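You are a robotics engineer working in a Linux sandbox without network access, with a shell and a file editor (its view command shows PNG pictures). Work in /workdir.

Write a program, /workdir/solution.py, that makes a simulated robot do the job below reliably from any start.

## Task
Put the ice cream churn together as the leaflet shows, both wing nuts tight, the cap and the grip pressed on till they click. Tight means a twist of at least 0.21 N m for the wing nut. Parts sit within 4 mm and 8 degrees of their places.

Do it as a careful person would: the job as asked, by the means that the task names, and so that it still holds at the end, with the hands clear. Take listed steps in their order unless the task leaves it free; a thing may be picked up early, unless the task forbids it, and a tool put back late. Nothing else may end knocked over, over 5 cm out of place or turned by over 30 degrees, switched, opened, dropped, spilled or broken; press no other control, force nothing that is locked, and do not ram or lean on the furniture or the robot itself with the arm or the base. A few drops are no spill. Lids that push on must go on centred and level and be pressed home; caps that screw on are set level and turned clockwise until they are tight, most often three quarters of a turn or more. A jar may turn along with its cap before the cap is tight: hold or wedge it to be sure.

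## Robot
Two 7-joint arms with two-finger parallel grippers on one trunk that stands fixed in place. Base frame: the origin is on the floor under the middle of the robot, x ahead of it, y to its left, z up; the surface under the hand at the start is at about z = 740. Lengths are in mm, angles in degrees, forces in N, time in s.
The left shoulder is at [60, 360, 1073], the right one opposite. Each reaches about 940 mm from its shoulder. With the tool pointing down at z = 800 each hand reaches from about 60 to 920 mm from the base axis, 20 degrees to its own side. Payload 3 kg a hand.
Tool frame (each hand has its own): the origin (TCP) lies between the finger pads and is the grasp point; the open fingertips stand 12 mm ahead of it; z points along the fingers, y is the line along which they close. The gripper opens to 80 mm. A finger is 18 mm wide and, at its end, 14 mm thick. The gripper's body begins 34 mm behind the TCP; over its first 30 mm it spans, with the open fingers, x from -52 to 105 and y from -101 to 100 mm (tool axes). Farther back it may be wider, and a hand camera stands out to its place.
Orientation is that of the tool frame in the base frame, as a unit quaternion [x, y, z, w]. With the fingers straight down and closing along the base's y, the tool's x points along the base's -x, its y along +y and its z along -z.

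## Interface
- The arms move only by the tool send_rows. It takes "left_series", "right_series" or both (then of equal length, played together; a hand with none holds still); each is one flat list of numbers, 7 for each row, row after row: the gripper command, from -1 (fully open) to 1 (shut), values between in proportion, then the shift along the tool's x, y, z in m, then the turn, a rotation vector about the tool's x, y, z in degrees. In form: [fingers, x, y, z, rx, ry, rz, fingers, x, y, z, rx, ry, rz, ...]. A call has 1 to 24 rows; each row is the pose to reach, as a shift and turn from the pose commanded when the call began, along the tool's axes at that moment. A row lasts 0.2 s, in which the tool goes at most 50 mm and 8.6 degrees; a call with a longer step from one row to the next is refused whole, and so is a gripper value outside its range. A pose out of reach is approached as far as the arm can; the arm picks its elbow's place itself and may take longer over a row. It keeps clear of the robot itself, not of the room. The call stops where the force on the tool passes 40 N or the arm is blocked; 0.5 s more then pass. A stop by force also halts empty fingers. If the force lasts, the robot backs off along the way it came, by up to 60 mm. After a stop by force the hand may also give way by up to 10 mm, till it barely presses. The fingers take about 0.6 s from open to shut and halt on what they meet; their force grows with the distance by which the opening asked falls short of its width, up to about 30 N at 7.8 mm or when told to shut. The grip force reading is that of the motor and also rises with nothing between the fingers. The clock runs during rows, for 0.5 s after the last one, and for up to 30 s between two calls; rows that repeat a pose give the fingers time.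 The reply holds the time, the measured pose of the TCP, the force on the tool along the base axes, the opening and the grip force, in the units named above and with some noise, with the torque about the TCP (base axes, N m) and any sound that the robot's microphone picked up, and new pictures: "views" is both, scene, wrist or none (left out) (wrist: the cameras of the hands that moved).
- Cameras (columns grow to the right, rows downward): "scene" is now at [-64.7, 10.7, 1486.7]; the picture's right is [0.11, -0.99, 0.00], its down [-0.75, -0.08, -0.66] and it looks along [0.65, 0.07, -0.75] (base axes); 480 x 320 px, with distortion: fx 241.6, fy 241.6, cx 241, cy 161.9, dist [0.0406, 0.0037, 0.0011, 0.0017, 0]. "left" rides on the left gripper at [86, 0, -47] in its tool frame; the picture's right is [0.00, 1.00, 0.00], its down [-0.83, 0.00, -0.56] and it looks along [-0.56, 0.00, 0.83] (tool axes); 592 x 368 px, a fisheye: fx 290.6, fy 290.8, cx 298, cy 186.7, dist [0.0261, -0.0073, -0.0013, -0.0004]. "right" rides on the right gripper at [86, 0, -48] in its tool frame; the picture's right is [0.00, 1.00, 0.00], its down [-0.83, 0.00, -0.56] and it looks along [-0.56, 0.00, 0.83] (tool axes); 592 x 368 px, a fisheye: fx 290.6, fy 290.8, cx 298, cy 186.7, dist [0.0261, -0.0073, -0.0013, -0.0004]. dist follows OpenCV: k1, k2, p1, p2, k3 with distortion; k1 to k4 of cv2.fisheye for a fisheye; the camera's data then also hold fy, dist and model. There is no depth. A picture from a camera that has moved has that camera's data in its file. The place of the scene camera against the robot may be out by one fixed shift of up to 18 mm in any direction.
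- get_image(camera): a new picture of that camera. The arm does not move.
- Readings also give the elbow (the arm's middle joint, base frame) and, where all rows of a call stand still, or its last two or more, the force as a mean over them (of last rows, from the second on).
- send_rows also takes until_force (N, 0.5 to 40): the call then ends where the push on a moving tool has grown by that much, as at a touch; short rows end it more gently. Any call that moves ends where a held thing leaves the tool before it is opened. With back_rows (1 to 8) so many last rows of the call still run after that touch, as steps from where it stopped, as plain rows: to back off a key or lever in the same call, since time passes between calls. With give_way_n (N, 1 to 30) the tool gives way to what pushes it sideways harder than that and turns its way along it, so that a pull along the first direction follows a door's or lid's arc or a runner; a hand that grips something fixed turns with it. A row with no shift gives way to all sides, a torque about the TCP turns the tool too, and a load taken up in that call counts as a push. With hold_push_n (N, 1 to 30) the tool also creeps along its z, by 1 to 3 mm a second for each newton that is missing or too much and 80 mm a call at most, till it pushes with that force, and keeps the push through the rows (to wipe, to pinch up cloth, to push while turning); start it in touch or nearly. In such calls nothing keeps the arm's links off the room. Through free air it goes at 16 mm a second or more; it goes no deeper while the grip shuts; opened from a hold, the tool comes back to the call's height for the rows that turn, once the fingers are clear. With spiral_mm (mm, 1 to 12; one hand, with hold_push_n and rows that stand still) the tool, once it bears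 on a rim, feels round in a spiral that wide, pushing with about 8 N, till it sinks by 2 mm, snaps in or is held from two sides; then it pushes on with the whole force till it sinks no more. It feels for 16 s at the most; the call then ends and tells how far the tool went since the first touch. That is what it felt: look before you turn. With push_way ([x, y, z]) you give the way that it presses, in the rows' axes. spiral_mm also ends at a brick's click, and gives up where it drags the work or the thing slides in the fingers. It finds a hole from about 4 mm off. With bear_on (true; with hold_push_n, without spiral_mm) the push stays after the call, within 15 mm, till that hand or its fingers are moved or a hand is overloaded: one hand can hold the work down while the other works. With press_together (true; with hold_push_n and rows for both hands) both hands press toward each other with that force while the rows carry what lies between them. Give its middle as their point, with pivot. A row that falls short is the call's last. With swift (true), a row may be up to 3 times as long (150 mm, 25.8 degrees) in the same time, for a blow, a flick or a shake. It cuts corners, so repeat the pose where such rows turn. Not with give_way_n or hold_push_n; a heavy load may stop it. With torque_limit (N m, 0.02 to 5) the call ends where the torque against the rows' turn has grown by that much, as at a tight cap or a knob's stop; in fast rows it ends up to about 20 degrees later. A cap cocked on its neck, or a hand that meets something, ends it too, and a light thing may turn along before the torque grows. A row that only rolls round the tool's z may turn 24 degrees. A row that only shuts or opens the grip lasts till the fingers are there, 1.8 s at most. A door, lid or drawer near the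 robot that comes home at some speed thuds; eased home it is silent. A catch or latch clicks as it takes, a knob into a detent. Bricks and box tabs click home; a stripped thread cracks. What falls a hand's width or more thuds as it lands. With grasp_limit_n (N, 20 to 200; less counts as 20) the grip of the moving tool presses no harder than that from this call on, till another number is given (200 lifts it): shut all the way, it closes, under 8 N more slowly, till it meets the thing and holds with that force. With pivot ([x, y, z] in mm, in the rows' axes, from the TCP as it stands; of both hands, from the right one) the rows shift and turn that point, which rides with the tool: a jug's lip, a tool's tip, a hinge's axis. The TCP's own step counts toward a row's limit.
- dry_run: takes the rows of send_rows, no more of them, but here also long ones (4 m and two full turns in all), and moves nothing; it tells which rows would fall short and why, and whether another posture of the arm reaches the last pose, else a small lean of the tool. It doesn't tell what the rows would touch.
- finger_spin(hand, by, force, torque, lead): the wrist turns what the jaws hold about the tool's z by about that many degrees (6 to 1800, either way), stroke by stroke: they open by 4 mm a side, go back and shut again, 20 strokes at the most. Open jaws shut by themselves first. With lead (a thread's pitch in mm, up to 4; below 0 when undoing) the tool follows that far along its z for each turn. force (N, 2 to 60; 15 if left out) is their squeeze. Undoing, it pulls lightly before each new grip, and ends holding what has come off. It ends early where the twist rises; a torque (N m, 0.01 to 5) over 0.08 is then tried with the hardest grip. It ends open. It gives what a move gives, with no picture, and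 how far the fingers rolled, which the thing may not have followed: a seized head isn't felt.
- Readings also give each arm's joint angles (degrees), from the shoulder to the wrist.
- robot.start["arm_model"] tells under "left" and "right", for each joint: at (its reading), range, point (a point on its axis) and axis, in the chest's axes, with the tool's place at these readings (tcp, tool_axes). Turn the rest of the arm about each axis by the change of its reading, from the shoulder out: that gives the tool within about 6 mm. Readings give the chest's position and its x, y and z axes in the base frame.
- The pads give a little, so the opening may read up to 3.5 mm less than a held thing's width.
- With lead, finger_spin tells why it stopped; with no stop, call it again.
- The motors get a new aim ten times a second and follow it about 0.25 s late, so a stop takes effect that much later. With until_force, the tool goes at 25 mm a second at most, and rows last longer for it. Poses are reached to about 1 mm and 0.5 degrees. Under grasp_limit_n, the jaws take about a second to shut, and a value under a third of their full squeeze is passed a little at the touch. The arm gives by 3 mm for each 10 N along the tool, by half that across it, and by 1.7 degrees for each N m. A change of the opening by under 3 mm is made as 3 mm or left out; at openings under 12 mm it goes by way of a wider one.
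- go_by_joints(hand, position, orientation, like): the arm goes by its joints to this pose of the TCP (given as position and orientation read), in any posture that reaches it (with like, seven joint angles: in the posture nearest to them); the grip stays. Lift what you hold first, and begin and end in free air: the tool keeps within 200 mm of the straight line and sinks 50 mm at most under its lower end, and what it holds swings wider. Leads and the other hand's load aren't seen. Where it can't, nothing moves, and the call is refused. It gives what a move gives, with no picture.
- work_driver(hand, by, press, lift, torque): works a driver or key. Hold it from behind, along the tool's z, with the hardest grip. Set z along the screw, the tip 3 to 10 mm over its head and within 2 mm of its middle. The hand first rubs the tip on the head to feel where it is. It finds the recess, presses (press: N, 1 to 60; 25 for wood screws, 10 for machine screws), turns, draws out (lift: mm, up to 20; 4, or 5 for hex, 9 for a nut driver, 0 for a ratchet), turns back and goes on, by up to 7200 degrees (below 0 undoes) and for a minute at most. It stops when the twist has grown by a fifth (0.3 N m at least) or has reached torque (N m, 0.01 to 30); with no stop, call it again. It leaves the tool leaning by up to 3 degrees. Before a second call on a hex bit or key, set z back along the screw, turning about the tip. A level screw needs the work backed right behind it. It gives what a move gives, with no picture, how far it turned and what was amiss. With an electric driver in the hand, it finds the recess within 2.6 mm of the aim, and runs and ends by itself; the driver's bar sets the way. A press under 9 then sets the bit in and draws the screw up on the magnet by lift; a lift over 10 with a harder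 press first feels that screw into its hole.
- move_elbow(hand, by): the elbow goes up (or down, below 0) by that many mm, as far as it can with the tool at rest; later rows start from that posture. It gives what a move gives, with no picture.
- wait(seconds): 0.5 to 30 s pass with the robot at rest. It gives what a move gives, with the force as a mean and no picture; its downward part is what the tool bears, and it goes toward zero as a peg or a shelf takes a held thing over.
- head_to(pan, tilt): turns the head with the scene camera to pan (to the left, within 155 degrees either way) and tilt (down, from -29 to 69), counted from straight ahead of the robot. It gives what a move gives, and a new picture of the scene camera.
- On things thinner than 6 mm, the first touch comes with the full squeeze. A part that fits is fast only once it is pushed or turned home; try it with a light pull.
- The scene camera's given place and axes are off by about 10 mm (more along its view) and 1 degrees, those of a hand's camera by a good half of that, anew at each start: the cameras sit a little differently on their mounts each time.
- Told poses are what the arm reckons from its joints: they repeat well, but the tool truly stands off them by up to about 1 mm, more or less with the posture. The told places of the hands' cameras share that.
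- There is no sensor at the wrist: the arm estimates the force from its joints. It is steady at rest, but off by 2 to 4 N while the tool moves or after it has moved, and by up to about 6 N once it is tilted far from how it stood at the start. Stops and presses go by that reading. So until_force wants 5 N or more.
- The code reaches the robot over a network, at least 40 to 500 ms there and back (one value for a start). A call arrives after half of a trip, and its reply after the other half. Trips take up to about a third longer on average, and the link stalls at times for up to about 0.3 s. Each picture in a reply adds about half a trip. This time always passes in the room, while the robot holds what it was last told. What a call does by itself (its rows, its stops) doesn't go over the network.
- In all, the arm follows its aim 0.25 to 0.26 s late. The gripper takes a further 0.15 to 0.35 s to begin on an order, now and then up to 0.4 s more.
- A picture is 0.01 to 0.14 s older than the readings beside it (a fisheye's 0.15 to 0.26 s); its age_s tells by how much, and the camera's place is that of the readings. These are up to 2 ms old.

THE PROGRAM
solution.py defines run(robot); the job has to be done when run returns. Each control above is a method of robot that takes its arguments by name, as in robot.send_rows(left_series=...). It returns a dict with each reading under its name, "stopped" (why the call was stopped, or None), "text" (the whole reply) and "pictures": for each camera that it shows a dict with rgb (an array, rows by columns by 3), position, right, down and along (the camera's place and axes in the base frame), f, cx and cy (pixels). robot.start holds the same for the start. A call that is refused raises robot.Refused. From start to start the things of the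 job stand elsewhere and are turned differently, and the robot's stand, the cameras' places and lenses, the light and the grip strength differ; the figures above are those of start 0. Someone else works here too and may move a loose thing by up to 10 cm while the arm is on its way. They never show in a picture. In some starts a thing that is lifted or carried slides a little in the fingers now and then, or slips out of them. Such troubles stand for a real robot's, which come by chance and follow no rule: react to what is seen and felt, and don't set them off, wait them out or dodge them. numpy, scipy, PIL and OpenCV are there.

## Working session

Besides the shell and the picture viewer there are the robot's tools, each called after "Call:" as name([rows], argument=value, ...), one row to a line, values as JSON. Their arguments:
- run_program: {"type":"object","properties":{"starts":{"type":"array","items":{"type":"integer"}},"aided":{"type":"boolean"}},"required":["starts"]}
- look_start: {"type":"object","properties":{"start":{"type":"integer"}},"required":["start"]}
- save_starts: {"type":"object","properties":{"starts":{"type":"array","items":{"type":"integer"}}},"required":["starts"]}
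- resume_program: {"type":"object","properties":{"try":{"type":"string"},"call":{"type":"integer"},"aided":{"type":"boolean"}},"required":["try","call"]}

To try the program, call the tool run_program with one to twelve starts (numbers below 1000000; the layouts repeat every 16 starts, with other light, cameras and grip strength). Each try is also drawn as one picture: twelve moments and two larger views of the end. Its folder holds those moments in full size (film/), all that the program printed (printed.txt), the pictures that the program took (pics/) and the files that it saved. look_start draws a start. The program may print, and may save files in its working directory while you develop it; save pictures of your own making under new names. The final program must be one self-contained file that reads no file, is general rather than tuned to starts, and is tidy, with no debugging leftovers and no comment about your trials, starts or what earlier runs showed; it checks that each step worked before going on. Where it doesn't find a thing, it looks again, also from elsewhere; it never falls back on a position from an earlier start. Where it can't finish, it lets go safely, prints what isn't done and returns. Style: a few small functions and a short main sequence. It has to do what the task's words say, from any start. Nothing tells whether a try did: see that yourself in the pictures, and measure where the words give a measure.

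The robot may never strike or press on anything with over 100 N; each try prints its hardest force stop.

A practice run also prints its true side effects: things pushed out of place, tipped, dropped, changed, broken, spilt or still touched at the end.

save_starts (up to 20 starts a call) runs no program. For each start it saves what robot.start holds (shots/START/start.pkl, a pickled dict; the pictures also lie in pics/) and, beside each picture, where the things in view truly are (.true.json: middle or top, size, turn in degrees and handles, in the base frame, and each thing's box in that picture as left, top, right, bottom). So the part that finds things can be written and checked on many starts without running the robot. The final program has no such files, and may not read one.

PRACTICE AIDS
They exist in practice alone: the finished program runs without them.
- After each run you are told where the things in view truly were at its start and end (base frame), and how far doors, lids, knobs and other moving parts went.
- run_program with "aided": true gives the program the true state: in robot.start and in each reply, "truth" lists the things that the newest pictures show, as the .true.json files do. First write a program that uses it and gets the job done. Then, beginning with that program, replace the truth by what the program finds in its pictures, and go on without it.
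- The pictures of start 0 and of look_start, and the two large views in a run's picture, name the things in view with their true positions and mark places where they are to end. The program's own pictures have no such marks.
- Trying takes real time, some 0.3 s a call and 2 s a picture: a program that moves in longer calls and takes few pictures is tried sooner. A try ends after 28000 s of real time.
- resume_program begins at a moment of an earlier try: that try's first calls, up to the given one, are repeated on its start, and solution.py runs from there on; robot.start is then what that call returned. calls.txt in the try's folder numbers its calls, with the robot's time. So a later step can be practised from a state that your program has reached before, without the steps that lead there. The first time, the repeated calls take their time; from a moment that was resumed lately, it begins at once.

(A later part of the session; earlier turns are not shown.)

View /tmp/a.png

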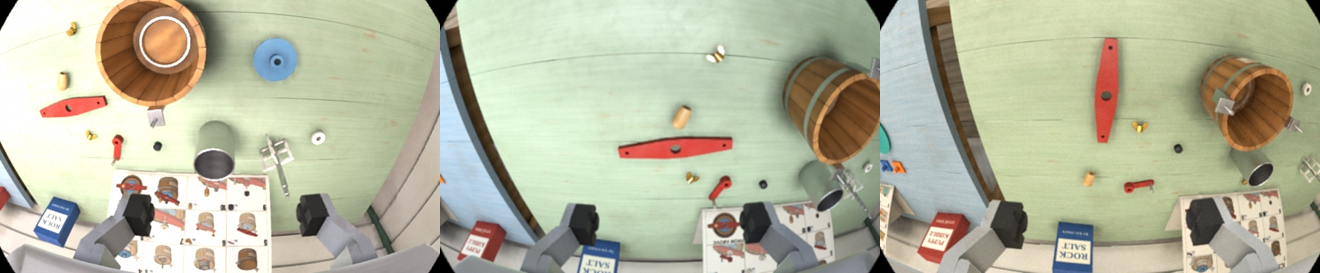

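```bash
cd /workdir/dev; grep -v 'arm is stretched' ../runs/045_start89/log.txt | sed -n '/CHECKPOINT crank/,/ v172 steer/p' | grep -E 'measure_load|inspect|press|sight|heard|approach' | cut -c1-200 | tail -22; python3 sv.py 330 4 '045_89/grip,<:165' 'grip:168' 'grip,crank:170' 'grip,crank:171' 'grip,crank:172' 'grip,crank:175' 'grip,crank:184' 'grip,crank:187'
```

```text
1156 #605 v159   press z 948.8 [ 1.  -1.   3.9] 0.06
1157 #606 v159   press z 948.8 [ 0.5 -1.5  6.9] 0.09
1158 #607 v159   press z 948.8 [ 0.3 -0.8  8.6] 0.10
1159 #608 v159   press z 948.8 [ 1.  -1.   9.9] 0.16
1160 #609 v159   press z 948.8 [ 0.4 -1.1 13. ] 0.14
1161 #610 v159   press z 948.7 [ 0.2 -1.4 14.5] 0.14
1162 #611 v159   press z 948.6 [-0.4 -2.  17.6] 0.12
1162 #612 v159   press z 948.6 [-0.9 -2.3 19.4] 0.11
1162 #613 v159    > send_rows  heard: snap F [-1.5 -3.  21.1] z 947.80
1163 #613 v159   press z 947.8 [-1.5 -3.  21.1] 0.08
1164 #614 v159   press z 962.8 [ 1.4 -1.7 -1.3] 0.16
1164 #614 v159 press_cap cap -> None
1189 #623 v162 approach grip -> True <600.0 -235.4 752.7 y169.8 l90.0>
1193 #626 v163 measure_load left -> 0.64 [-25.0, -0.37, 14.54, -54.91, -53.82, 77.08]
1198 #628 v164 measure_load left -> 0.64 [-19.11, -1.84, 24.02, -37.8, -41.06, 84.89]
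1211 #634 v165 approach grip -> False <549.8 -177.3 739.6 y120.1 l0.0>
1222 #640 v168 approach grip -> True <550.2 -177.6 739.5 y120.1 l0.0>
1225 #643 v169 measure_load left -> 0.55 [-1.34, -0.54, 31.41, 1.09, -0.88, -164.99]
1234 #646 v170 measure_load left -> 0.63 [-0.24, -0.43, 31.7, 0.51, -0.48, -165.0]
1237 #648 v171 measure_load left -> 0.63 [-0.41, -0.74, 31.55, 0.76, -0.37, -165.0]
1240 #650 v172 measure_load left -> 0.57 [-0.95, -0.67, 31.75, 0.16, 0.4, -165.0]
1240 #650 v172 sight left crank -> <599.0 149.9 907.3 y124.9 l1.0> tub <632.0 102.5 740.0 y124.7 l0.0>
```

View /tmp/a.png

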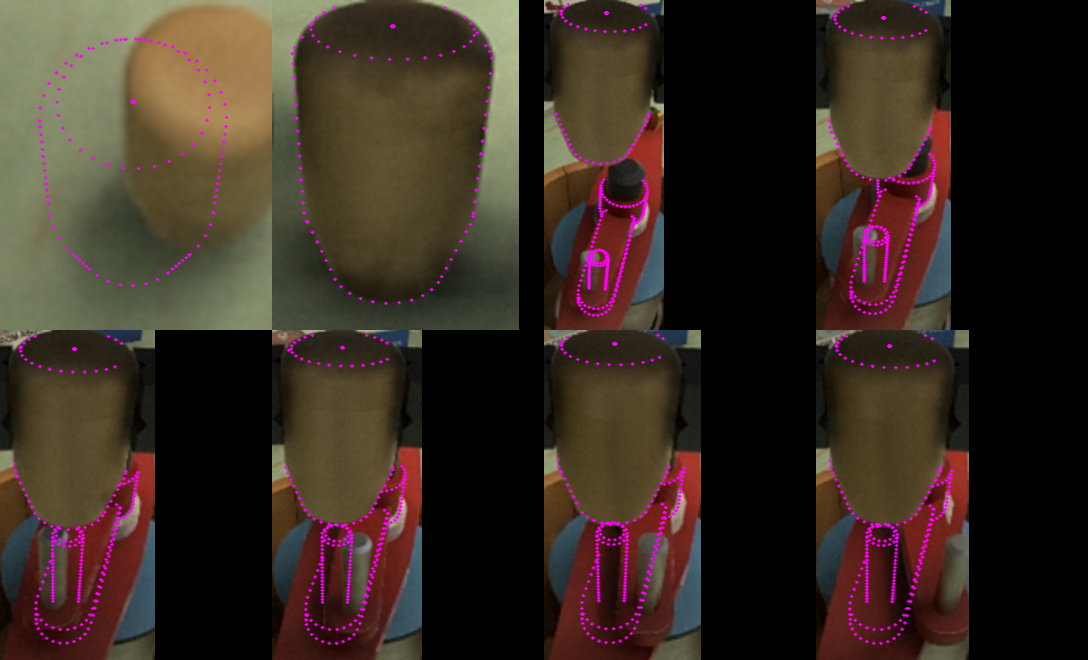

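```bash
cd /workdir/dev; for s in 83 69; do echo == $s; grep -E 'FAILED|look_for|take .*False|passed its limit|CHECKPOINT|slide_on.*False|pop' ../runs/045_start$s/log.txt | grep -v 'place FAILED' | sed 's/ -> None//; s/ real.*//; s/the //g; s/out of fingers//; s/wing //g; s/CHECKPOINT/OK/' | cut -d' ' -f1,3- | cut -c1-70 | tr '\n' ';' | cut -c1-2600; echo; done
```

```text
== 83
69 v13 OK survey;117 v17 sight FAILED can slipped ;148 v24 look_for <874.6 270.6 740.0 y-1.8 l0.0>;210 v34 OK can4;286 v46 OK dasher9;348 v56 OK lid1;388 v63 sight FAILED yoke slid in fingers;474 v74 OK yoke2;551 v79 set_down FAILED nut slipped ;581 v85 look_for <816.8 98.9 747.2 y36.1 l100.0>;617 v88 set_down FAILED nut slipped ;645 v94 look_for <828.5 66.6 747.1 y18.6 l100.0>;685 v97 set_down FAILED nut slipped ;712 v103 look_for <690.8 -41.6 747.4 y91.6 l100.0>;746 v106 take FAILED nut slipped ;771 v112 look_for <698.5 -40.8 747.8 y93.0 l100.0>;856 v121 set_down FAILED nut slipped ;896 v127 look_for <729.2 2.7 747.0 y-117.5 l100.0>;962 v136 sight FAILED nut slipped ;988 v142 look_for <736.3 68.6 747.1 y-168.9 l100.0>;1052 v151 set_down FAILED nut slipped ;1088 v157 look_for <643.4 24.2 747.1 y39.5 l100.0>;1455 v184 OK nut5;1495 v188 set_down FAILED nut slipped ;1530 v194 look_for <690.0 28.3 747.1 y27.8 l100.0>;1788 v222 OK nut6;1841 v232 OK bush8;1905 v242 OK crank3;2025 v257 OK cap10;2078 v263 take grip -> False w 38.00;2202 v280 OK grip7;

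== 69
78 v14 OK survey;137 v24 OK can4;217 v36 OK dasher9;288 v46 OK lid1;311 v50 sight FAILED yoke slipped ;349 v57 look_for <782.9 -354.0 739.3 y0.8 l0.0>;402 v67 OK yoke2;470 v72 take nut -> False w 46.20;491 v76 set_down FAILED nut slipped ;534 v82 look_for <766.3 364.7 748.9 y-103.8 l100.0>;593 v91 set_down FAILED nut slipped ;632 v97 look_for <779.8 343.1 749.3 y49.3 l100.0>;923 v129 OK nut5;961 v133 set_down FAILED nut slipped ;997 v139 look_for <764.3 -423.4 746.9 y-179.4 l100.0>;1273 v171 OK nut6;1336 v181 OK bush8;1394 v191 OK crank3;1459 v201 OK cap10;1500 v207 take grip -> False w 36.50;1577 v216 set_down FAILED grip slipped ;1614 v223 look_for <685.6 -181.6 752.6 y-31.7 l90.0>;1639 v227 set_down FAILED grip slipped ;1676 v234 look_for <626.4 -198.1 751.2 y77.3 l90.0>;1747 v243 sight FAILED grip slipped ;1775 v250 look_for <587.0 -74.0 752.3 y-178.1 l90.0>;1841 v256 set_down FAILED grip slipped ;1878 v263 look_for <615.7 -37.9 752.5 y-138.1 l90.0>;1978 v276    > send_rows in row 1 (right hand): force on tool passed i;2040 v285 OK grip7;
```

```bash
cd /workdir/dev; ls; wc -l src/*.py; cat mk.sh; ls /workdir | head -80
```

```text
dv.py
e1.py
e10.py
e11.py
e12.py
e13.py
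e14.py
e15.py
e16.py
e17.py
e18.py
e19.py
e2.py
e20.py
e21.py
e3.py
e4.py
e5.py
e6.py
e7.py
e8.py
e9.py
e_base.py
e_p.py
e_tr.py
e_x.py
e_x2.py
ed.py
lib0.py
m_parts.py
m_tub.py
mk.sh
mounts.pkl
par.sh
rep.py
src
src_v1
src_v2
src_v3
sv.py
t1.py
t_cal.py
t_cal2.py
t_can.py
t_d.py
t_find.py
t_ik.py
t_label.py
t_lying.py
t_map.py
t_mc.py
t_miss.py
t_nut.py
t_ov.py
t_par.py
t_plan.py
t_ref.py
t_ring.py
t_slide.py
t_x.py
view.py
vis0.py
z_log.py
z_tr.py
  109 src/a_geometry.py
  157 src/b_arm.py
  193 src/c_shapes.py
  232 src/d_vision.py
  102 src/e_find.py
  203 src/f_bench.py
  199 src/g_plan.py
   80 src/h_look.py
  140 src/i_handle.py
  146 src/j_job.py
  160 src/k_fasten.py
   72 src/k_room.py
  143 src/l_main.py
 1936 total
#!/bin/bash
cd /workdir/dev; cat src/*.py z_log.py z_tr.py "$@" > ../solution.py; cd /tmp; python3 -c "import sys; sys.path.insert(0,'/workdir'); import solution"; python3 -m pyflakes /workdir/solution.py 2>/dev/null | head
dev
pics
runs
shots
solution.py
start0
```

```bash
cd /workdir/dev; cat src/a_geometry.py src/b_arm.py src/c_shapes.py
```

```text
"""Puts the ice cream churn together as its leaflet shows.

Each part is found with the hand cameras, measured by fitting a model of its edges, measured again
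in the fingers, and lowered onto a seat that was measured with the same camera.
Lengths are in mm, angles in degrees, forces in N. A pose is a 4 x 4 matrix.
"""
import collections
import contextlib
import functools
import heapq
import itertools
import math

import cv2
import numpy as np
from scipy.ndimage import maximum_filter1d
from scipy.spatial.distance import cdist
from scipy.spatial.transform import Rotation

TABLE = 740.0
UP = np.array([0.0, 0.0, 1.0])
ANY_YAW = range(0, 360, 30)


class Failed(Exception):
    """A step did not work."""


# ---------------------------------------------------------------- poses

def pose(x=0.0, y=0.0, z=0.0, yaw=0.0):
    c, s = math.cos(math.radians(yaw)), math.sin(math.radians(yaw))
    return np.array([[c, -s, 0, x], [s, c, 0, y], [0, 0, 1, z], [0, 0, 0, 1.0]])


def turn(vector):
    """A rotation about the origin, from a rotation vector in degrees."""
    T = np.eye(4)
    T[:3, :3] = cv2.Rodrigues(np.radians(np.asarray(vector, float)))[0]
    return T


def turn_of(T):
    return Rotation.from_matrix(T[:3, :3]).as_rotvec(degrees=True)


def inverse(T):
    out = np.eye(4)
    out[:3, :3] = T[:3, :3].T
    out[:3, 3] = -T[:3, :3].T @ T[:3, 3]
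    return out


def apply(T, points):
    return np.asarray(points, float) @ T[:3, :3].T + T[:3, 3]


def raised(T, dz):
    return pose(z=dz) @ T


def tool_at(x, y, z, yaw=0.0, pitch=0.0, roll=0.0):
    """The tool pointing down. At yaw 0 its camera is on the robot's side; pitch lowers the camera, roll one finger."""
    return pose(x, y, z, yaw) @ turn([roll, 0, 0]) @ turn([0, 180 - pitch, 0])


def yaw_pitch(T):
    """The yaw and pitch of a tool pose."""
    yaw = math.degrees(math.atan2(-T[0, 1], T[1, 1]))
    return yaw, math.degrees(math.atan2(T[:3, 2] @ heading(yaw), -T[2, 2]))


def heading(yaw):
    return pose(yaw=yaw)[:3, 0]


def bearing(v):
    return math.degrees(math.atan2(v[1], v[0]))


def wrap(angle, period=360.0):
    return (angle + period / 2) % period - period / 2


def lean(T):
    """The angle between a pose's z and the vertical."""
    return math.degrees(math.acos(np.clip(T[2, 2], -1, 1)))


def level(T):
    """A pose set upright."""
    return pose(*T[:3, 3], bearing(T[:3, 0]))


def apart(A, B):
    """The horizontal distance between two poses."""
    return float(np.hypot(*(A[:2, 3] - B[:2, 3])))


def alike(A, B, distance=15, angle=20):
    """Whether two poses differ by less than this."""
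    return apart(A, B) < distance and np.trace(A[:3, :3].T @ B[:3, :3]) > 1 + 2 * math.cos(math.radians(angle))


def tipped(tilt, yaw=0.0):
    """An upright thing turned about its z, and then tipped over about the x axis."""
    return turn([tilt, 0, 0]) @ pose(yaw=yaw)


# ---------------------------------------------------------------- the arms

class Chain:
    """The joints of one arm."""

    def __init__(self, start, side):
        model = start["arm_model"][side]
        chest = np.array(start["chest position"])
        self.at = np.array(model["at"])
        self.low, self.high = np.array(model["range"]).T
        self.points = np.array(model["point"]) + chest
        self.axes = np.array([a / np.linalg.norm(a) for a in np.array(model["axis"])])
        self.tool = np.eye(4)
        self.tool[:3, :3] = Rotation.from_matrix(np.array(model["tool_axes"]).T).as_matrix()
        self.tool[:3, 3] = np.array(model["tcp"]) + chest
        self.shoulder = self.points[0]
        self.sign = 1 if side == "left" else -1

    def forward(self, q):
        """The tool's pose, and each joint's point and axis."""
        R, t = np.eye(3), np.zeros(3)
        points, axes = np.empty((7, 3)), np.empty((7, 3))
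        for i, angle in enumerate(np.radians(q - self.at)):
            points[i], axes[i] = R @ self.points[i] + t, R @ self.axes[i]
            R = R @ cv2.Rodrigues(self.axes[i] * angle)[0]
            t = points[i] - R @ self.points[i]
        T = np.eye(4)
        T[:3, :3], T[:3, 3] = R, t
        return T @ self.tool, points, axes

    def twist(self, T):
        """The tool's yaw against the arm's plane, counted the way the last joint can get there."""
        yaw = self.sign * (yaw_pitch(T)[0] - bearing(T[:3, 3] - self.shoulder))
        return wrap(yaw + 45) - 45

    def yaw(self, T):
        return self.sign * self.twist(T) + bearing(T[:3, 3] - self.shoulder)

    def solve(self, T):
        """Joint angles with the elbow up for a tool pose, or None."""
        azimuth = bearing(T[:3, 3] - self.shoulder)
        q = np.array([-self.sign * azimuth, 25, 0, 110, 0, 45, self.twist(T)])
        middle, half = (self.high + self.low) / 2, (self.high - self.low) / 2
        for _ in range(30):
            now, points, axes = self.forward(q)
            error = np.r_[(T[:3, 3] - now[:3, 3]) / 300, cv2.Rodrigues(T[:3, :3] @ now[:3, :3].T)[0].ravel()]
            size = np.linalg.norm(error)
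            if size < 0.003:
                return q
            J = np.r_[np.cross(axes, now[:3, 3] - points).T / 300, axes.T]
            ease = np.maximum(1 - ((q - middle) / half) ** 6, 0.02) * [1, 1, 0.3, 1, 1, 1, 1]
            step = ease * (J.T @ np.linalg.solve((J * ease) @ J.T + 1e-3 * np.eye(6), error * min(1, 0.4 / size)))
            q = np.clip(q + np.degrees(step), self.low, self.high)
        return None

    def slack(self, q):
        """How many degrees the posture keeps from a joint's end, a stretched elbow and a stretched wrist."""
        return float(min((q - self.low).min(), (self.high - q).min(), q[3] - 30, q[5] - 14))

    def balls(self, q):
        """Centres of balls, 52 mm in radius, that cover the wrist and the forearm."""
        T, points, axes = self.forward(q)
        fore = points[4] + np.linspace(0, 0.7, 5)[:, None] * (points[3] - points[4])
        sides = np.array([[75], [50]]) * axes[5]
        return np.r_[fore, fore[:2] + sides, fore[:2] - sides, apply(T, [[0, 0, -165], [0, 0, -230]])]


class Hand:
    """One arm with its gripper and camera."""

    def __init__(self, robot, side):
        self.robot, self.side = robot, side
        self.chain = Chain(robot.start, side)
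        self.mount, self.table_tint = np.zeros(6), None
        self.load, self.grasp, self.planned, self.held_width = None, None, None, 0.0
        self.clicks = 0
        self.read(robot.start)
        self.fingers = float(np.clip(1 - self.width / 40, -1, 1))

    def read(self, reply):
        self.reply = reply
        self.pose = np.eye(4)
        self.pose[:3, :3] = Rotation.from_quat(reply[self.side + "_orientation"]).as_matrix()
        self.pose[:3, 3] = reply[self.side + "_position"]
        self.force = np.array(reply[self.side + "_contact_force"], float)
        self.width = reply[self.side + "_grip_width"]
        self.joints = np.array(reply[self.side + "_joint angles"], float)
        self.torque = np.array(reply[self.side + "_torque"], float)
        for line in reply["text"].splitlines():
            if line.startswith("heard"):
                self.clicks += line.count("snap") + line.count("click") - line.count("pop")
        if self.load and ("left the tool" in (reply["stopped"] or "") or self.width < max(self.held_width - 6, 1)):
            part, self.load = self.load, None
            part.lose()
            raise Failed(f"the {part.name} slipped out of the fingers")
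        if self.load:
            self.load.pose = self.pose @ self.grasp

    def call(self, control, **arguments):
        """Works one of the robot's controls. Returns why it stopped, or None."""
        try:
            self.read(getattr(self.robot, control)(**arguments))
        except self.robot.Refused as refusal:
            raise Failed(f"the {self.side} arm refused a move: {refusal}") from None
        return self.reply["stopped"]

    def hold(self, part, grasp):
        """Notes what is in the fingers, and its pose in the tool frame."""
        self.load, self.grasp, self.held_width = part, grasp, self.width
        if part:
            part.pose = self.pose @ grasp

    def series(self, poses):
        rows = []
        for T in poses:
            step = inverse(self.pose) @ T
            rows += [self.fingers, *(step[:3, 3] / 1000), *turn_of(step)]
        return {self.side + "_series": [float(v) for v in rows]}

    def send(self, poses, **options):
        """One call with a row for each pose. Returns why it stopped, or None."""
        return self.call("send_rows", **self.series(poses), **options)

    def follow(self, waypoints, step=40.0, angle=7.5, **options):
        """Goes through the waypoints in straight lines. Returns why it stopped, or None."""
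        for _ in range(15):
            rows = []
            for A, B in zip([self.pose] + waypoints[:-1], waypoints):
                shift, rotation = B[:3, 3] - A[:3, 3], turn_of(inverse(A) @ B)
                n = math.ceil(max(np.linalg.norm(shift) / step, np.linalg.norm(rotation) / angle, 0.1) - 0.01)
                rows += [pose(*(shift * k / n)) @ A @ turn(rotation * k / n) for k in range(1, n + 1)]
            count = min(24, int(170 / angle))
            stopped, waypoints = self.send(rows[:count], **options), rows[count:]
            if stopped or not waypoints:
                return stopped
        return "the arm keeps falling short"

    def move(self, T, **options):
        return self.follow([T], **options)

    def unwind(self, T):
        """Goes to a pose by the joints, into the plain posture with the elbow up."""
        self.call("go_by_joints", hand=self.side, position=T[:3, 3].tolist(), like=self.chain.solve(T).tolist(),
                  orientation=Rotation.from_matrix(T[:3, :3]).as_quat().tolist())

    def open(self, width=80.0):
        self.fingers = 1 - width / 40
        self.send([self.pose])

    def shut(self):
        self.open(0.0)

    def look(self):
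        self.send([self.pose], views="wrist")
        return View(self.reply["pictures"][self.side], self)


# ---------------------------------------------------------------- models of the parts

def stencil(loops):
    """A test for whether 2D points lie well inside an outline; further loops are holes in it."""
    low = np.min(loops[0], axis=0) - 1
    size = np.ceil((np.max(loops[0], axis=0) + 1 - low) * 5).astype(int)
    mask = np.zeros(size[::-1], np.uint8)
    cv2.fillPoly(mask, [np.round((np.array(loop) - low) * 5).astype(np.int32) for loop in loops], 1)
    mask = cv2.erode(mask, np.ones((5, 5), np.uint8)).astype(bool)

    def inside(u, v):
        i = np.clip((u - low[0]) * 5 + 0.5, 0, size[0] - 1).astype(int)
        return mask[np.clip((v - low[1]) * 5 + 0.5, 0, size[1] - 1).astype(int), i]
    return inside


def spread(a, b, step):
    n = max(1, round(np.linalg.norm(np.subtract(b, a)) / step))
    return a + ((np.arange(n) + 0.5) / n)[:, None] * np.subtract(b, a)


def edge(a, b, normal1, normal2, step):
    """Rows of point, tangent and the normals of both faces along a straight edge."""
    tangent = np.subtract(b, a) / np.linalg.norm(np.subtract(b, a))
    return [[p, tangent, normal1, normal2] for p in spread(a, b, step)]


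def lathe(outline, step, x=0.0):
    """A turned solid; the outline of (radius, height) corners runs anticlockwise."""
    corners = np.array([[r, 0, z] for r, z in outline], float)
    runs = np.roll(corners, -1, axis=0) - corners
    normals = np.c_[runs[:, 2], runs[:, 1], -runs[:, 0]] / np.linalg.norm(runs, axis=1)[:, None]
    rows = []
    for i, corner in enumerate(corners):
        ring = np.array([corner, [0, 1, 0], normals[i - 1], normals[i]])
        count = max(12, round(2 * math.pi * corner[0] / step)) if corner[0] > 0 else 0
        rows += [apply(pose(yaw=360 * k / count), ring) for k in range(count)]
        if normals[i][0] > 0.3:
            sides = [apply(pose(yaw=a), normals[i]) for a in (-5, 5)]
            seam = np.array(edge(corner, corner + runs[i], *sides, step))
            rows += [row for a in range(0, 360, 10) for row in apply(pose(yaw=a), seam)]
    rows = np.array(rows)
    rows[:, 0, 0] += x
    flat = stencil([outline + [(-r, z) for r, z in outline[::-1]]] if outline[0][0] == 0 else [outline])
    return rows, lambda p: flat(np.hypot(p[..., 0] - x, p[..., 1]), p[..., 2])


def prism(loops, bottom, top, step, frame=np.eye(4)):
    """An extruded solid; the first loop runs anticlockwise, and so do the holes that follow it."""
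    rows = []
    for k, loop in enumerate(loops):
        corners = np.c_[loop, np.zeros(len(loop))]
        runs = np.roll(corners, -1, axis=0) - corners
        normals = np.cross(runs, UP) / np.linalg.norm(runs, axis=1)[:, None] * (-1 if k else 1)
        for i, corner in enumerate(corners):
            for z, face in ((bottom, -UP), (top, UP)):
                rows += edge(corner + z * UP, corner + runs[i] + z * UP, normals[i], face, step)
            rows += edge(corner + bottom * UP, corner + top * UP, normals[i - 1], normals[i], step)
    rows = np.array(rows) @ frame[:3, :3].T
    rows[:, 0] += frame[:3, 3]
    flat, back = stencil(loops), inverse(frame)

    def inside(points):
        p = apply(back, points)
        return flat(p[..., 0], p[..., 1]) & (p[..., 2] > bottom + 0.3) & (p[..., 2] < top - 0.3)
    return rows, inside


def disc(radius, x=0.0, count=24):
    return [(x + radius * math.cos(a), radius * math.sin(a)) for a in np.arange(count) * 2 * math.pi / count]


def oblong(x0, x1, half):
    return [(x0, -half), (x1, -half), (x1, half), (x0, half)]


def pin(radius, bottom, top, x=0.0):
    return lathe([(0, bottom), (radius, bottom), (radius, top - 0.8), (radius - 0.8, top), (0, top)], 1.5, x)


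class Shape:
    """A rigid part: the edges that a camera can see, and the room that it takes.

    It looks the same after a turn by period (0 if it is round). Its colour shows at its spots.
    """

    def __init__(self, *solids, colour=None, period=0, spots=None):
        self.colour, self.period = colour, period
        self.tests = [inside for _, inside in solids]
        self.pieces = [rows[:, 0] for rows, _ in solids]
        self.points, self.tangents, *self.normals = np.concatenate([rows for rows, _ in solids]).swapaxes(0, 1)
        self.crease = (self.normals[0] * self.normals[1]).sum(1) < 0.75
        self.low, self.high = self.points.min(0), self.points.max(0)
        self.middle = (self.low + self.high) / 2
        self.radius = float(np.linalg.norm(self.points - self.middle, axis=1).max())
        cloud = np.random.default_rng(0).uniform(self.low, self.high, (20000, 3))
        cloud = cloud[self.inside(cloud)]
        self.spots = cloud[:80] if spots is None else np.array(spots)
        points = np.r_[self.points, cloud]
        self.bulk = points[np.unique(np.round(points / 6), axis=0, return_index=True)[1]]

    def inside(self, points):
        return np.any([test(points) for test in self.tests], axis=0)

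    def aligned(self, T, like):
        """The pose that looks just as T does and is turned the least from another."""
        R = T[:3, :3].T @ like[:3, :3]
        angle = bearing([R[0, 0] + R[1, 1], R[1, 0] - R[0, 1]])
        return T @ pose(yaw=angle - (wrap(angle, self.period) if self.period else 0))

    def hides(self, T, points, eye):
        """Which points the part, standing at T, hides from the eye."""
        start = apply(inverse(T), points)
        way = apply(inverse(T), eye) - start
        length = np.linalg.norm(way, axis=1)
        way /= length[:, None]
        with np.errstate(divide="ignore", invalid="ignore"):
            ends = np.sort([(self.low - start) / way, (self.high - start) / way], axis=0)
        near, far = np.maximum(ends[0].max(1), 0.5), np.minimum(ends[1].min(1), length)
        hidden = far > near
        depth = near[hidden, None] + (far - near)[hidden, None] * np.linspace(0, 1, 36) ** 1.5
        hidden[hidden] = self.inside(start[hidden, None] + depth[..., None] * way[hidden, None]).any(1)
        return hidden

    def edges(self, T, eye, others=()):
        """The points and tangents of the edges in sight, and which of them are outlines."""
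        to_eye = apply(inverse(T), eye) - self.points
        first, second = ((n * to_eye).sum(1) > 0 for n in self.normals)
        outline = first != second
        keep = np.flatnonzero(outline | (self.crease & first))
        for shape, at in [(self, T), *others]:
            keep = keep[~shape.hides(at, apply(T, self.points[keep]), eye)]
        return apply(T, self.points[keep]), self.tangents[keep] @ T[:3, :3].T, outline[keep]


class Group:
    """Shapes that move as one with the first of them."""

    def __init__(self, placed):
        first, T = placed[0]
        self.middle, self.aligned = first.middle, first.aligned
        self.members = [(shape, inverse(T) @ at) for shape, at in placed]

    def edges(self, T, eye, others=()):
        placed = [(shape, T @ at) for shape, at in self.members]
        found = [shape.edges(at, eye, [*others, *placed[:i], *placed[i + 1:]]) for i, (shape, at) in enumerate(placed)]
        return [np.concatenate(column) for column in zip(*found)]


# A colour is a range of hue, of saturation and of brightness, all measured against the table's.
OAK = ((-57, -29), (0.28, 9), (-9, 9))
BEECH = ((-50, -24), (0.15, 0.55), (-9, 9))
BRASS = ((-78, -53), (0.25, 9), (-9, 9))
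RED = ((-10, 26), (0.25, 9), (-9, 9))
BLUE = ((105, 165), (0.2, 9), (-9, 9))
STEEL = ((42, 82), (0.11, 0.35), (-9, 0.1))
CREAM = ((15, 75), (0.06, 0.25), (-0.5, 9))
WHITE = ((25, 80), (0.08, 0.3), (0.0, 9))
BLACK = ((-180, 180), (0, 0.35), (-9, -0.5))

STUD = 95.0
CRANK_PIN = 58.0
WING = [(5.5, 2), (12.9, 5.1), (16.4, 14.2), (14.7, 19.5), (9.4, 20), (4.5, 9.8)]
PADDLE = [oblong(4, 35, 38), [(5.6, -30), (28.4, -30), (28.4, -4), (5.6, -4)], [(5.6, 4), (28.4, 4), (28.4, 30), (5.6, 30)]]
BAR = [(112, -11), (112, 11), (20, 22), (-20, 22), (-112, 11), (-112, -11), (-20, -22), (20, -22)]
ARM = [(10, 8.9), (10, -8.9)] + [(60.3 + y, -x) for x, y in disc(8.9, count=12)[:7]]

TUB = Shape(
    lathe([(0, 0), (72, 0), (82, 124.5), (73, 124.5), (63.7, 14), (0, 14)], 7),
    lathe([(43, 13), (47.2, 13), (47.2, 24.5), (43, 24.5)], 7),
    *(prism([oblong(80.2, 108, 12)], 135.5, 138.7, 4, pose(yaw=yaw)) for yaw in (0, 180)),
    *(pin(3, 138, 164, x) for x in (-STUD, STUD)),
    colour=OAK, period=180, spots=[(x, y, 124) for r in (40, 75) for x, y in disc(r)])
CAN = Shape(lathe([(0, 0), (40, 0), (40, 105), (37, 105), (37, 4), (0, 4)], 5),
            colour=(STEEL, BLACK), spots=[(x, y, 104) for r in (15, 33) for x, y in disc(r)])
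DASHER = Shape(
    lathe([(0, 0), (6, 0), (6, 141), (0, 141)], 4), prism([oblong(-3.9, 3.9, 3.9)], 140, 160, 2), pin(3, 159, 168),
    *(prism(PADDLE, -2, 2, 5, pose(z=38, yaw=yaw) @ turn([90, 0, 0])) for yaw in (0, 90, 180, 270)),
    colour=CREAM, period=90,
    spots=[r * heading(yaw) + z * UP for yaw in (0, 90, 180, 270) for r in (11, 18, 25, 32) for z in (4, 38, 72)])
LID = Shape(lathe([(6.2, 0), (36, 0), (36, 6), (43, 6), (43, 10), (13, 10), (13, 24), (6.2, 24)], 3), colour=BLUE)
YOKE = Shape(prism([BAR, disc(10.5), disc(3.6, STUD, 12), disc(3.6, -STUD, 12)], 0, 12, 4), colour=RED, period=180)
NUT = Shape(lathe([(3.3, 0), (7.9, 0), (6.1, 13), (3.3, 13)], 1.5),
            *(prism([WING], -1.6, 1.6, 1.5, pose(yaw=yaw) @ turn([90, 0, 0])) for yaw in (0, 180)),
            colour=BRASS, period=180)
BUSH = Shape(lathe([(6.2, 0), (10, 0), (10, 12), (16, 12), (16, 20), (6.2, 20)], 2),
             colour=WHITE, spots=[(x, y, 20) for r in (9, 14) for x, y in disc(r)])
CRANK = Shape(prism([disc(12.9, count=36), oblong(-4.2, 4.2, 4.2)], 0, 18, 2), prism([ARM], 0, 8, 3),
              pin(4, 7, 38, CRANK_PIN), colour=RED, period=360)
CAP = Shape(lathe([(0, 0), (10, 0), (10, 13), (6, 17), (0, 17)], 1.5), colour=BLACK)
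GRIP = Shape(lathe([(4.5, 0), (8.9, 0), (12.5, 12), (12.5, 36.4), (10, 40), (0.1, 40), (0.1, 31), (4.5, 31)], 2), colour=BEECH)
```

```bash
cd /workdir/dev; cat src/d_vision.py src/e_find.py
```

```text
# ---------------------------------------------------------------- measuring in pictures

FINGER = [[(x, y, z) for x in (-9, 9) for y in (0, 14) for z in (-6, 12)],
          [(x, y, z) for x in (-10, 10) for y, z in ((8, -6), (15, -6), (14, -40), (28, -40), (27, -24))]]
FINE = (5, 3, 2, 1.5, 1.5)


class View:
    """A picture from a hand's fisheye camera, with the hand's state at that moment."""

    def __init__(self, picture, hand):
        self.hand, self.tool, self.width = hand, hand.pose, hand.width
        self.load = [(hand.load.shape, hand.load.pose)] if hand.load else []
        self.rgb = picture["rgb"]
        self.image = cv2.GaussianBlur(np.sqrt(self.rgb.astype(np.float32) + 8) * 16, (0, 0), 0.6)
        self.told = np.eye(4)
        axes = np.array([picture["right"], picture["down"], picture["along"]]).T
        self.told[:3, :3], self.told[:3, 3] = Rotation.from_matrix(axes).as_matrix(), picture["position"]
        self.focal = np.array([picture["f"], picture["fy"]])
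        self.centre = np.array([picture["cx"], picture["cy"]])
        self.lens = np.r_[picture["dist"][::-1], 1]
        self.cache = {}

    def cached(self, name, make):
        key = (name, self.hand.mount.tobytes() if name in ("camera", "open") else None)
        if key not in self.cache:
            self.cache[key] = make()
        return self.cache[key]

    @property
    def camera(self):
        mount = self.hand.mount
        return self.cached("camera", lambda: self.told @ pose(*mount[:3]) @ turn(mount[3:]))

    @property
    def eye(self):
        return self.camera[:3, 3]

    def project(self, points):
        p = (points - self.eye) @ self.camera[:3, :3]
        r = np.hypot(p[..., 0], p[..., 1]) + 1e-9
        angle = np.arctan2(r, p[..., 2])
        return p[..., :2] * (angle * np.polyval(self.lens, angle ** 2) / r)[..., None] * self.focal + self.centre

    def shift(self, points):
        """How the points' pixels change with a shift along each base axis."""
        pixels = self.project(points + 0.1 * np.eye(4, 3)[:, None])
        return (pixels[:3] - pixels[3]).transpose(1, 2, 0) / 0.1

    def on_level(self, pixels, z):
        """Where the rays through the pixels meet a level plane."""
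        m = (np.asarray(pixels, float) - self.centre) / self.focal
        angle = bent = np.hypot(m[..., 0], m[..., 1]) + 1e-9
        for _ in range(5):
            angle = bent / np.polyval(self.lens, angle ** 2)
        rays = np.concatenate([m * (np.sin(angle) / bent)[..., None], np.cos(angle)[..., None]], -1)
        rays = rays @ self.camera[:3, :3].T
        return self.eye + rays * ((z - self.eye[2]) / np.minimum(rays[..., 2], -0.05))[..., None]

    def open_mask(self):
        """The pixels that are neither at the border nor behind a finger."""
        rows, columns = np.indices(self.rgb.shape[:2])
        mask = (np.hypot(columns - self.centre[0], rows - self.centre[1]) < 1.07 * self.focal[0]).astype(np.uint8)
        for piece, side in itertools.product(FINGER, (-1, 1)):
            corners = (np.array(piece) + [0, self.width / 2, 0]) * [1, side, 1]
            cv2.fillConvexPoly(mask, cv2.convexHull(self.project(apply(self.tool, corners)).astype(np.int32)), 0)
        return cv2.erode(mask, np.ones((7, 7), np.uint8), borderValue=0)

    def shows(self, pixels):
        return pick(self.cached("open", self.open_mask), pixels, cv2.INTER_NEAREST) > 0

    def tint(self):
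        """Each pixel's red and blue against its green, as one complex number, and its brightness."""
        logs = np.log(cv2.GaussianBlur(self.rgb.astype(np.float32), (0, 0), 0.8) + 6)
        return logs[..., 0] - logs[..., 1] + 1j * (logs[..., 2] - logs[..., 1]), logs.mean(2)

    def colours(self):
        """Hue, saturation and brightness against the table's."""
        tint, light = self.tint()
        if self.hand.table_tint is None:
            shown = tint[self.open_mask() > 0]
            self.hand.table_tint = complex(np.median(shown.real), np.median(shown.imag))
        tint -= self.hand.table_tint
        table = (abs(tint) < 0.05).astype(np.float32) + 1e-4
        around = cv2.blur(light * table, (81, 81)) / cv2.blur(table, (81, 81))
        return np.dstack([np.angle(tint, deg=True), abs(tint), light - around]).astype(np.float32)

    def painted(self, colour):
        """1 at the pixels of a colour, or of one of several, and 0 elsewhere."""
        masks = (cv2.inRange(self.cached("colours", self.colours), *bounds.T) for bounds in np.reshape(colour, (-1, 3, 2)) * 1.0)
        return self.cached(colour, lambda: np.max(list(masks), axis=0) / np.float32(255))

    def outline(self, shape, T):
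        """0 at the pixels that a thing covers, 1 elsewhere."""
        mask = np.ones(self.rgb.shape[:2], np.uint8)
        for points in (apply(T, piece) for piece in shape.pieces):
            ahead = points[(points - self.eye) @ self.camera[:3, 2] > 0]
            if len(ahead):
                hull = cv2.convexHull(np.round(self.project(ahead)).astype(np.int32))
                cv2.polylines(cv2.fillConvexPoly(mask, hull, 0), [hull], True, 0, 3)
        return mask

    def uncovered(self, others):
        """1 at the pixels in sight that none of these things covers, 0 elsewhere."""
        masks = [self.cached(T.tobytes(), lambda: self.outline(shape, T)) for shape, T in [*others, *self.load]]
        return np.min([self.cached("open", self.open_mask), *masks], axis=0)

    def slopes(self):
        dx, dy = (cv2.Sobel(self.image, cv2.CV_32F, *order, scale=0.125) for order in ((1, 0), (0, 1)))
        return np.dstack([(dx * dx).sum(2), (dx * dy).sum(2), (dy * dy).sum(2)])

    def edges(self, shape, T, others=()):
        """A model's visible edges: points, pixels, normals in the picture, and the pixels' change with a shift."""
        points, tangents, outline = shape.edges(T, self.eye, [*others, *(o for o in self.load if o[0] is not shape)])
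        pixels = self.project(points)
        keep = self.shows(pixels)
        points, tangents, outline, pixels = points[keep], tangents[keep], outline[keep], pixels[keep]
        shift = self.shift(points)
        along = np.einsum("nij,nj->ni", shift, tangents)
        normals = along[:, ::-1] * [-1, 1] / (np.linalg.norm(along, axis=1)[:, None] + 1e-9)
        return points, pixels, normals, shift, np.where(outline, 1.0, 0.4)

    def support(self, pixels, normals):
        """From 0 to 1, how clearly the picture has an edge with these normals at these pixels."""
        xx, xy, yy = np.moveaxis(pick(self.cached("slopes", self.slopes), pixels), -1, 0)
        across = xx * normals[..., 0] ** 2 + 2 * xy * normals[..., 0] * normals[..., 1] + yy * normals[..., 1] ** 2
        slope = np.sqrt(np.maximum(across - 3 * (xx + yy - across), 0))
        return slope * slope / (slope * slope + 4 * slope + 30)

    def nearest_edges(self, pixels, normals, reach):
        """How far along its normal each pixel is from an edge in the picture, and how clear that edge is."""
        steps = np.arange(-reach - 1, reach + 1.01, 0.25)
        lines = pixels[:, None] + steps[:, None] * normals[:, None]
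        aside = normals[:, None, ::-1] * [-1, 1]
        profile = sum(pick(self.image, lines + k * aside, cv2.INTER_CUBIC) for k in (-0.8, 0, 0.8)) / 3
        slope = np.linalg.norm(profile[:, 4:] - profile[:, :-4], axis=2)
        before, here, after, steps = slope[:, :-2], slope[:, 1:-1], slope[:, 2:], steps[3:-3]
        merit = ((here >= before) & (here > after)) * np.sqrt(here) * np.exp(-(steps / reach) ** 2)
        best = (np.arange(len(pixels)), merit.argmax(1))
        bend = np.minimum(before[best] - 2 * here[best] + after[best], -1e-6)
        offset = steps[best[1]] + np.clip(0.125 * (before[best] - after[best]) / bend, -0.2, 0.2)
        return offset, (merit[best] > 0) * np.clip((here[best] - 2.5) / 8, 0, 1)


def pick(image, pixels, way=cv2.INTER_LINEAR):
    """An image's values at an array of pixels."""
    if pixels.size == 0:
        return np.zeros(pixels.shape[:-1] + image.shape[2:], image.dtype)
    grid = pixels.astype(np.float32).reshape(-1, *pixels.shape[-2:])
    return cv2.remap(image, grid, None, way).reshape(pixels.shape[:-1] + image.shape[2:])


def about(point, T):
    """The motion T with its rotation taken about a point."""
    return pose(*point) @ T @ pose(*-np.asarray(point))


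def slide(poses, span, steps, score, plane=np.eye(3)[:2]):
    """Slides each pose within a plane to where it scores best. Returns them, the best first."""
    line = np.linspace(-span, span, 2 * steps + 1)
    shifts = np.array(list(itertools.product(line, line))) @ plane
    scores = [score(T, shifts) for T in poses]
    return [pose(*shifts[scores[i].argmax()]) @ poses[i] for i in np.argsort(-np.max(scores, axis=1))]


def match_colour(shape, poses, views, span, steps=8):
    def score(T, shifts):
        spots = apply(T, shape.spots) + shifts[:, None]
        return sum(pick(view.painted(shape.colour), view.project(spots)).mean(1) for view in views)
    return slide(poses, span, steps, score)


def match_edges(shape, poses, views, span, others=(), steps=8, **options):
    def score(T, shifts):
        total, count = np.zeros(len(shifts)), 10.0
        for view in views:
            _, pixels, normals, shift, weight = view.edges(shape, T, others)
            total += view.support(pixels + (shift @ shifts.T).transpose(2, 0, 1), normals) @ weight
            count += weight.sum()
        return total / count
    return slide(poses, span, steps, score, **options)


def fit(shape, T, views, doubt, others=(), reaches=(3, 2, 1.5, 1.5), frame=np.eye(4), mount_doubt=None):
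    """Fits a model's pose to the edges in the pictures. Returns it with the share of edges that agree.

    doubt is how far the pose may be off: a shift along and a turn about the axes of frame. With
    mount_doubt the camera's place on its hand is fitted too.
    """
    doubt = np.r_[doubt, np.zeros(6) if mount_doubt is None else mount_doubt] + 1e-4
    total, agreed, R = np.zeros(12), 0.0, frame[:3, :3]
    for reach in reaches:
        middle, rows = apply(T, shape.middle), []
        for view in views:
            points, pixels, normals, shift, weight = view.edges(shape, T, others)
            offset, clear = view.nearest_edges(pixels, normals, reach)
            along, axes = np.einsum("ni,nij->nj", normals, shift), view.camera[:3, :3]
            rows.append(np.c_[along @ R, np.radians(np.cross(points - middle, along)) @ R, -along @ axes,
                              -np.radians(np.cross(points - view.eye, along)) @ axes, offset, clear, weight])
        rows = np.concatenate(rows)
        J, (offset, clear, weight) = rows[:, :12], rows[:, 12:].T
        step = np.zeros(12)
        for _ in range(8):
            trust = 4 * clear * weight / (1 + ((offset - J @ step) / (0.4 * reach)) ** 2) ** 2
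            step = np.linalg.solve((J.T * trust) @ J + np.diag(doubt ** -2), (J.T * trust) @ offset - total / doubt ** 2)
        total += step
        T = pose(*R @ step[:3]) @ about(middle, turn(R @ step[3:6])) @ T
        if mount_doubt is not None:
            views[0].hand.mount = views[0].hand.mount + step[6:]
        agreed = float((clear * weight)[abs(offset - J @ step) < 0.7].sum() / (weight.sum() + 5))
    return T, agreed


def snap(shape, T, views, doubt, others=(), frame=np.eye(4)):
    """The better of two fits: to the nearest edges, and to the strong ones farther off."""
    fits = [fit(shape, T, views, doubt, others, reaches, frame) for reaches in ((3, 2, 1.5, 1.5), (14, 10, 7, 4, 3, 2, 1.5))]
    T_fit, agreed = fits[fits[1][1] > fits[0][1] + 0.02]
    return shape.aligned(T_fit, T), agreed


def calibrate(T, views):
    """Finds where a camera sits on its hand from pictures of the tub. Returns the tub's pose and the fit's merit."""
    hand, rows, places = views[0].hand, [np.c_[np.zeros((3, 2)), np.eye(3) / 30]], [np.zeros(3)]
    for view in views:
        seen = match_edges(TUB, [raised(T, dz) for dz in range(-20, 21, 4)], [view], 24, steps=14)[0]
        seen, _ = fit(TUB, seen, [view], [3, 3, 3, 0.5, 0.5, 3])
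        rows.append(np.c_[np.eye(3)[:, :2], -view.camera[:3, :3]])
        places.append(seen[:3, 3] - TABLE * UP)
    x, y, *shift = np.linalg.lstsq(np.concatenate(rows), np.concatenate(places), rcond=None)[0]
    hand.mount = hand.mount + np.r_[shift, 0, 0, 0]
    T = match_edges(TUB, [pose(x, y, TABLE, yaw) for yaw in range(0, 180, 2)], views[:3], 2, steps=1)[0]
    return fit(TUB, T, views, [3, 3, 0, 0, 0, 2], reaches=(4, 3, 3, 2, 2, 1.5, 1.5), mount_doubt=[3] * 3 + [0.8] * 3)
# ---------------------------------------------------------------- finding things on the table

CELL = 4.0
GRID = np.stack(np.meshgrid(np.arange(240, 1100, CELL), np.arange(-700, 800, CELL), [0.0], indexing="ij"), -1)[:, :, 0]
BARE = ((-180, 180), (0, 0.075), (-9, 9))


def coverage(views, colour, z, others=()):
    """For each cell of a level, how many pictures show the colour there and how many show the cell."""
    painted, shown = np.zeros(GRID.shape[:2]), np.zeros(GRID.shape[:2])
    for view in views:
        pixels = view.project(GRID + z * UP)
        seen = pick(view.uncovered(others), pixels)
        painted += seen * pick(view.painted(colour), pixels)
        shown += seen
    return painted, shown


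def patches(shape, rest, views, region, others=(), count=8):
    """The middles of the strongest patches of a shape's colour within a region of the grid."""
    spots = apply(rest, shape.spots)
    z, size = spots[:, 2].mean(), spots[:, :2].std(0).mean()
    painted, shown = coverage(views, shape.colour, z, others)
    inner, outer = (cv2.GaussianBlur(painted / (shown + 0.5), (0, 0), k * size / CELL) for k in (1, 2.5))
    heat = (inner - 1.2 * outer) * region
    found, least = [], max(0.12 * heat.max(), 0.015)
    while len(found) < count and heat.max() > least:
        found.append(GRID.reshape(-1, 3)[heat.argmax()] + z * UP)
        heat[np.linalg.norm(GRID[..., :2] - found[-1][:2], axis=2) < 3 * size + 8] = 0
    return found


def resting(shape, T):
    """A shape's pose when it rests on the table turned as in T, with its spots over the origin."""
    x, y, _ = apply(T, shape.spots.mean(0))
    return pose(-x, -y, TABLE - (shape.points @ T[2, :3]).min() - T[2, 3]) @ T


def best_views(views, point, radius, others, count=3):
    """The nearest pictures that show a point and its surroundings."""
    def distance(view):
        shown = pick(view.uncovered(others), view.project(point + np.array([(x, y, 0) for x, y in disc(0.7 * radius)])))
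        return np.linalg.norm(view.eye - point) + 1000 * max(0.9 - shown.mean(), 0)
    ranked = sorted(views, key=distance)[:count]
    return [view for view in ranked if distance(view) < 1.6 * distance(ranked[0])]


def colour_share(shape, T, views, others=()):
    """How much of the part has its colour, where it is in sight, and how much of it is in sight."""
    pixels = [view.project(apply(T, shape.spots)) for view in views]
    seen = np.array([pick(view.uncovered(others), p) for view, p in zip(views, pixels)])
    painted = np.array([pick(view.painted(shape.colour), p) for view, p in zip(views, pixels)])
    return float((seen * painted).sum() / (seen.sum() + 1)), float(seen.mean())


def rest_fit(shape, T, views, others):
    """Fits a part that rests on the table. Returns a merit from 0 to 1 with its pose."""
    T, agreed = snap(shape, T, views, [4, 4, 0.3, 0, 0, 5], others)
    share, shown = colour_share(shape, T, views, others)
    return math.sqrt(agreed * share * min(1, shown / 0.5)), T


def locate(shape, rests, views, region, others=()):
    """The best match for a shape that rests on the table in one of these ways, with its merit from 0 to 1."""
    best, rests = (0.0, None), [resting(shape, rest) for rest in rests]
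    for point in patches(shape, rests[0], views, region, others):
        near = best_views(views, point, shape.radius, others)
        for rest in rests if np.linalg.norm(near[0].eye - point) < 680 else ():
            turns = np.arange(0, 360 if abs(rest[2, 2]) < 0.99 else shape.period or 1, np.clip(400 / shape.radius, 4, 12))
            poses = [pose(*point[:2], 0, yaw) @ rest for yaw in turns]
            poses = match_colour(shape, poses, near, 6 + shape.radius / 3)[:10]
            fits = [fit(shape, T, near, [3, 3, 0.3, 0, 0, 5], others, (4, 3, 2)) for T in match_edges(shape, poses, near, 4, others)[:3]]
            T, agreed = max(fits, key=lambda item: item[1])
            if agreed > 0.15:
                best = max(best, rest_fit(shape, T, near, others), key=lambda item: item[0])
        if best[0] > 0.7:
            break
    return best


def label_shown(tub, views):
    """Above 0 if the pictures show the pale label on the tub's -y side, below 0 if they show oak there."""
    angles, score = np.array([-52, -46, -40, -18, -9, 0, 9, 18, 40, 46, 52]), 0.0
    wall = apply(tub, [[77 * heading(a - 90) + z * UP for z in (50, 60, 70)] for a in angles])
    for view in views:
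        facing = -tub[:3, 1] @ (view.eye - wall[5, 1]) / np.linalg.norm(view.eye - wall[5, 1])
        if facing > 0.1 and view.shows(view.project(wall)).all():
            red = pick(view.tint()[0].real, view.project(wall)).mean(1)
            score += facing ** 2 * np.clip(np.median(red[abs(angles) > 30]) - np.median(red[3:8]) - 0.08, -0.08, 0.08)
    return score


def table_top(views, tub):
    """The cells of the table that nothing big stands on, the tub aside."""
    painted, shown = coverage(views, BARE, TABLE)
    bare = (painted > 0.25 * np.maximum(shown, 1)) | (np.linalg.norm(GRID[..., :2] - tub[:2, 3], axis=2) < 120)
    bare = cv2.morphologyEx(bare.astype(np.uint8), cv2.MORPH_OPEN, np.ones((3, 3)))
    outline = max(cv2.findContours(bare, cv2.RETR_EXTERNAL, cv2.CHAIN_APPROX_NONE)[0], key=cv2.contourArea)
    top = cv2.fillPoly(np.zeros_like(bare), [outline], 1)
    return cv2.morphologyEx(top, cv2.MORPH_CLOSE, cv2.getStructuringElement(cv2.MORPH_ELLIPSE, (25, 25))) > 0
```

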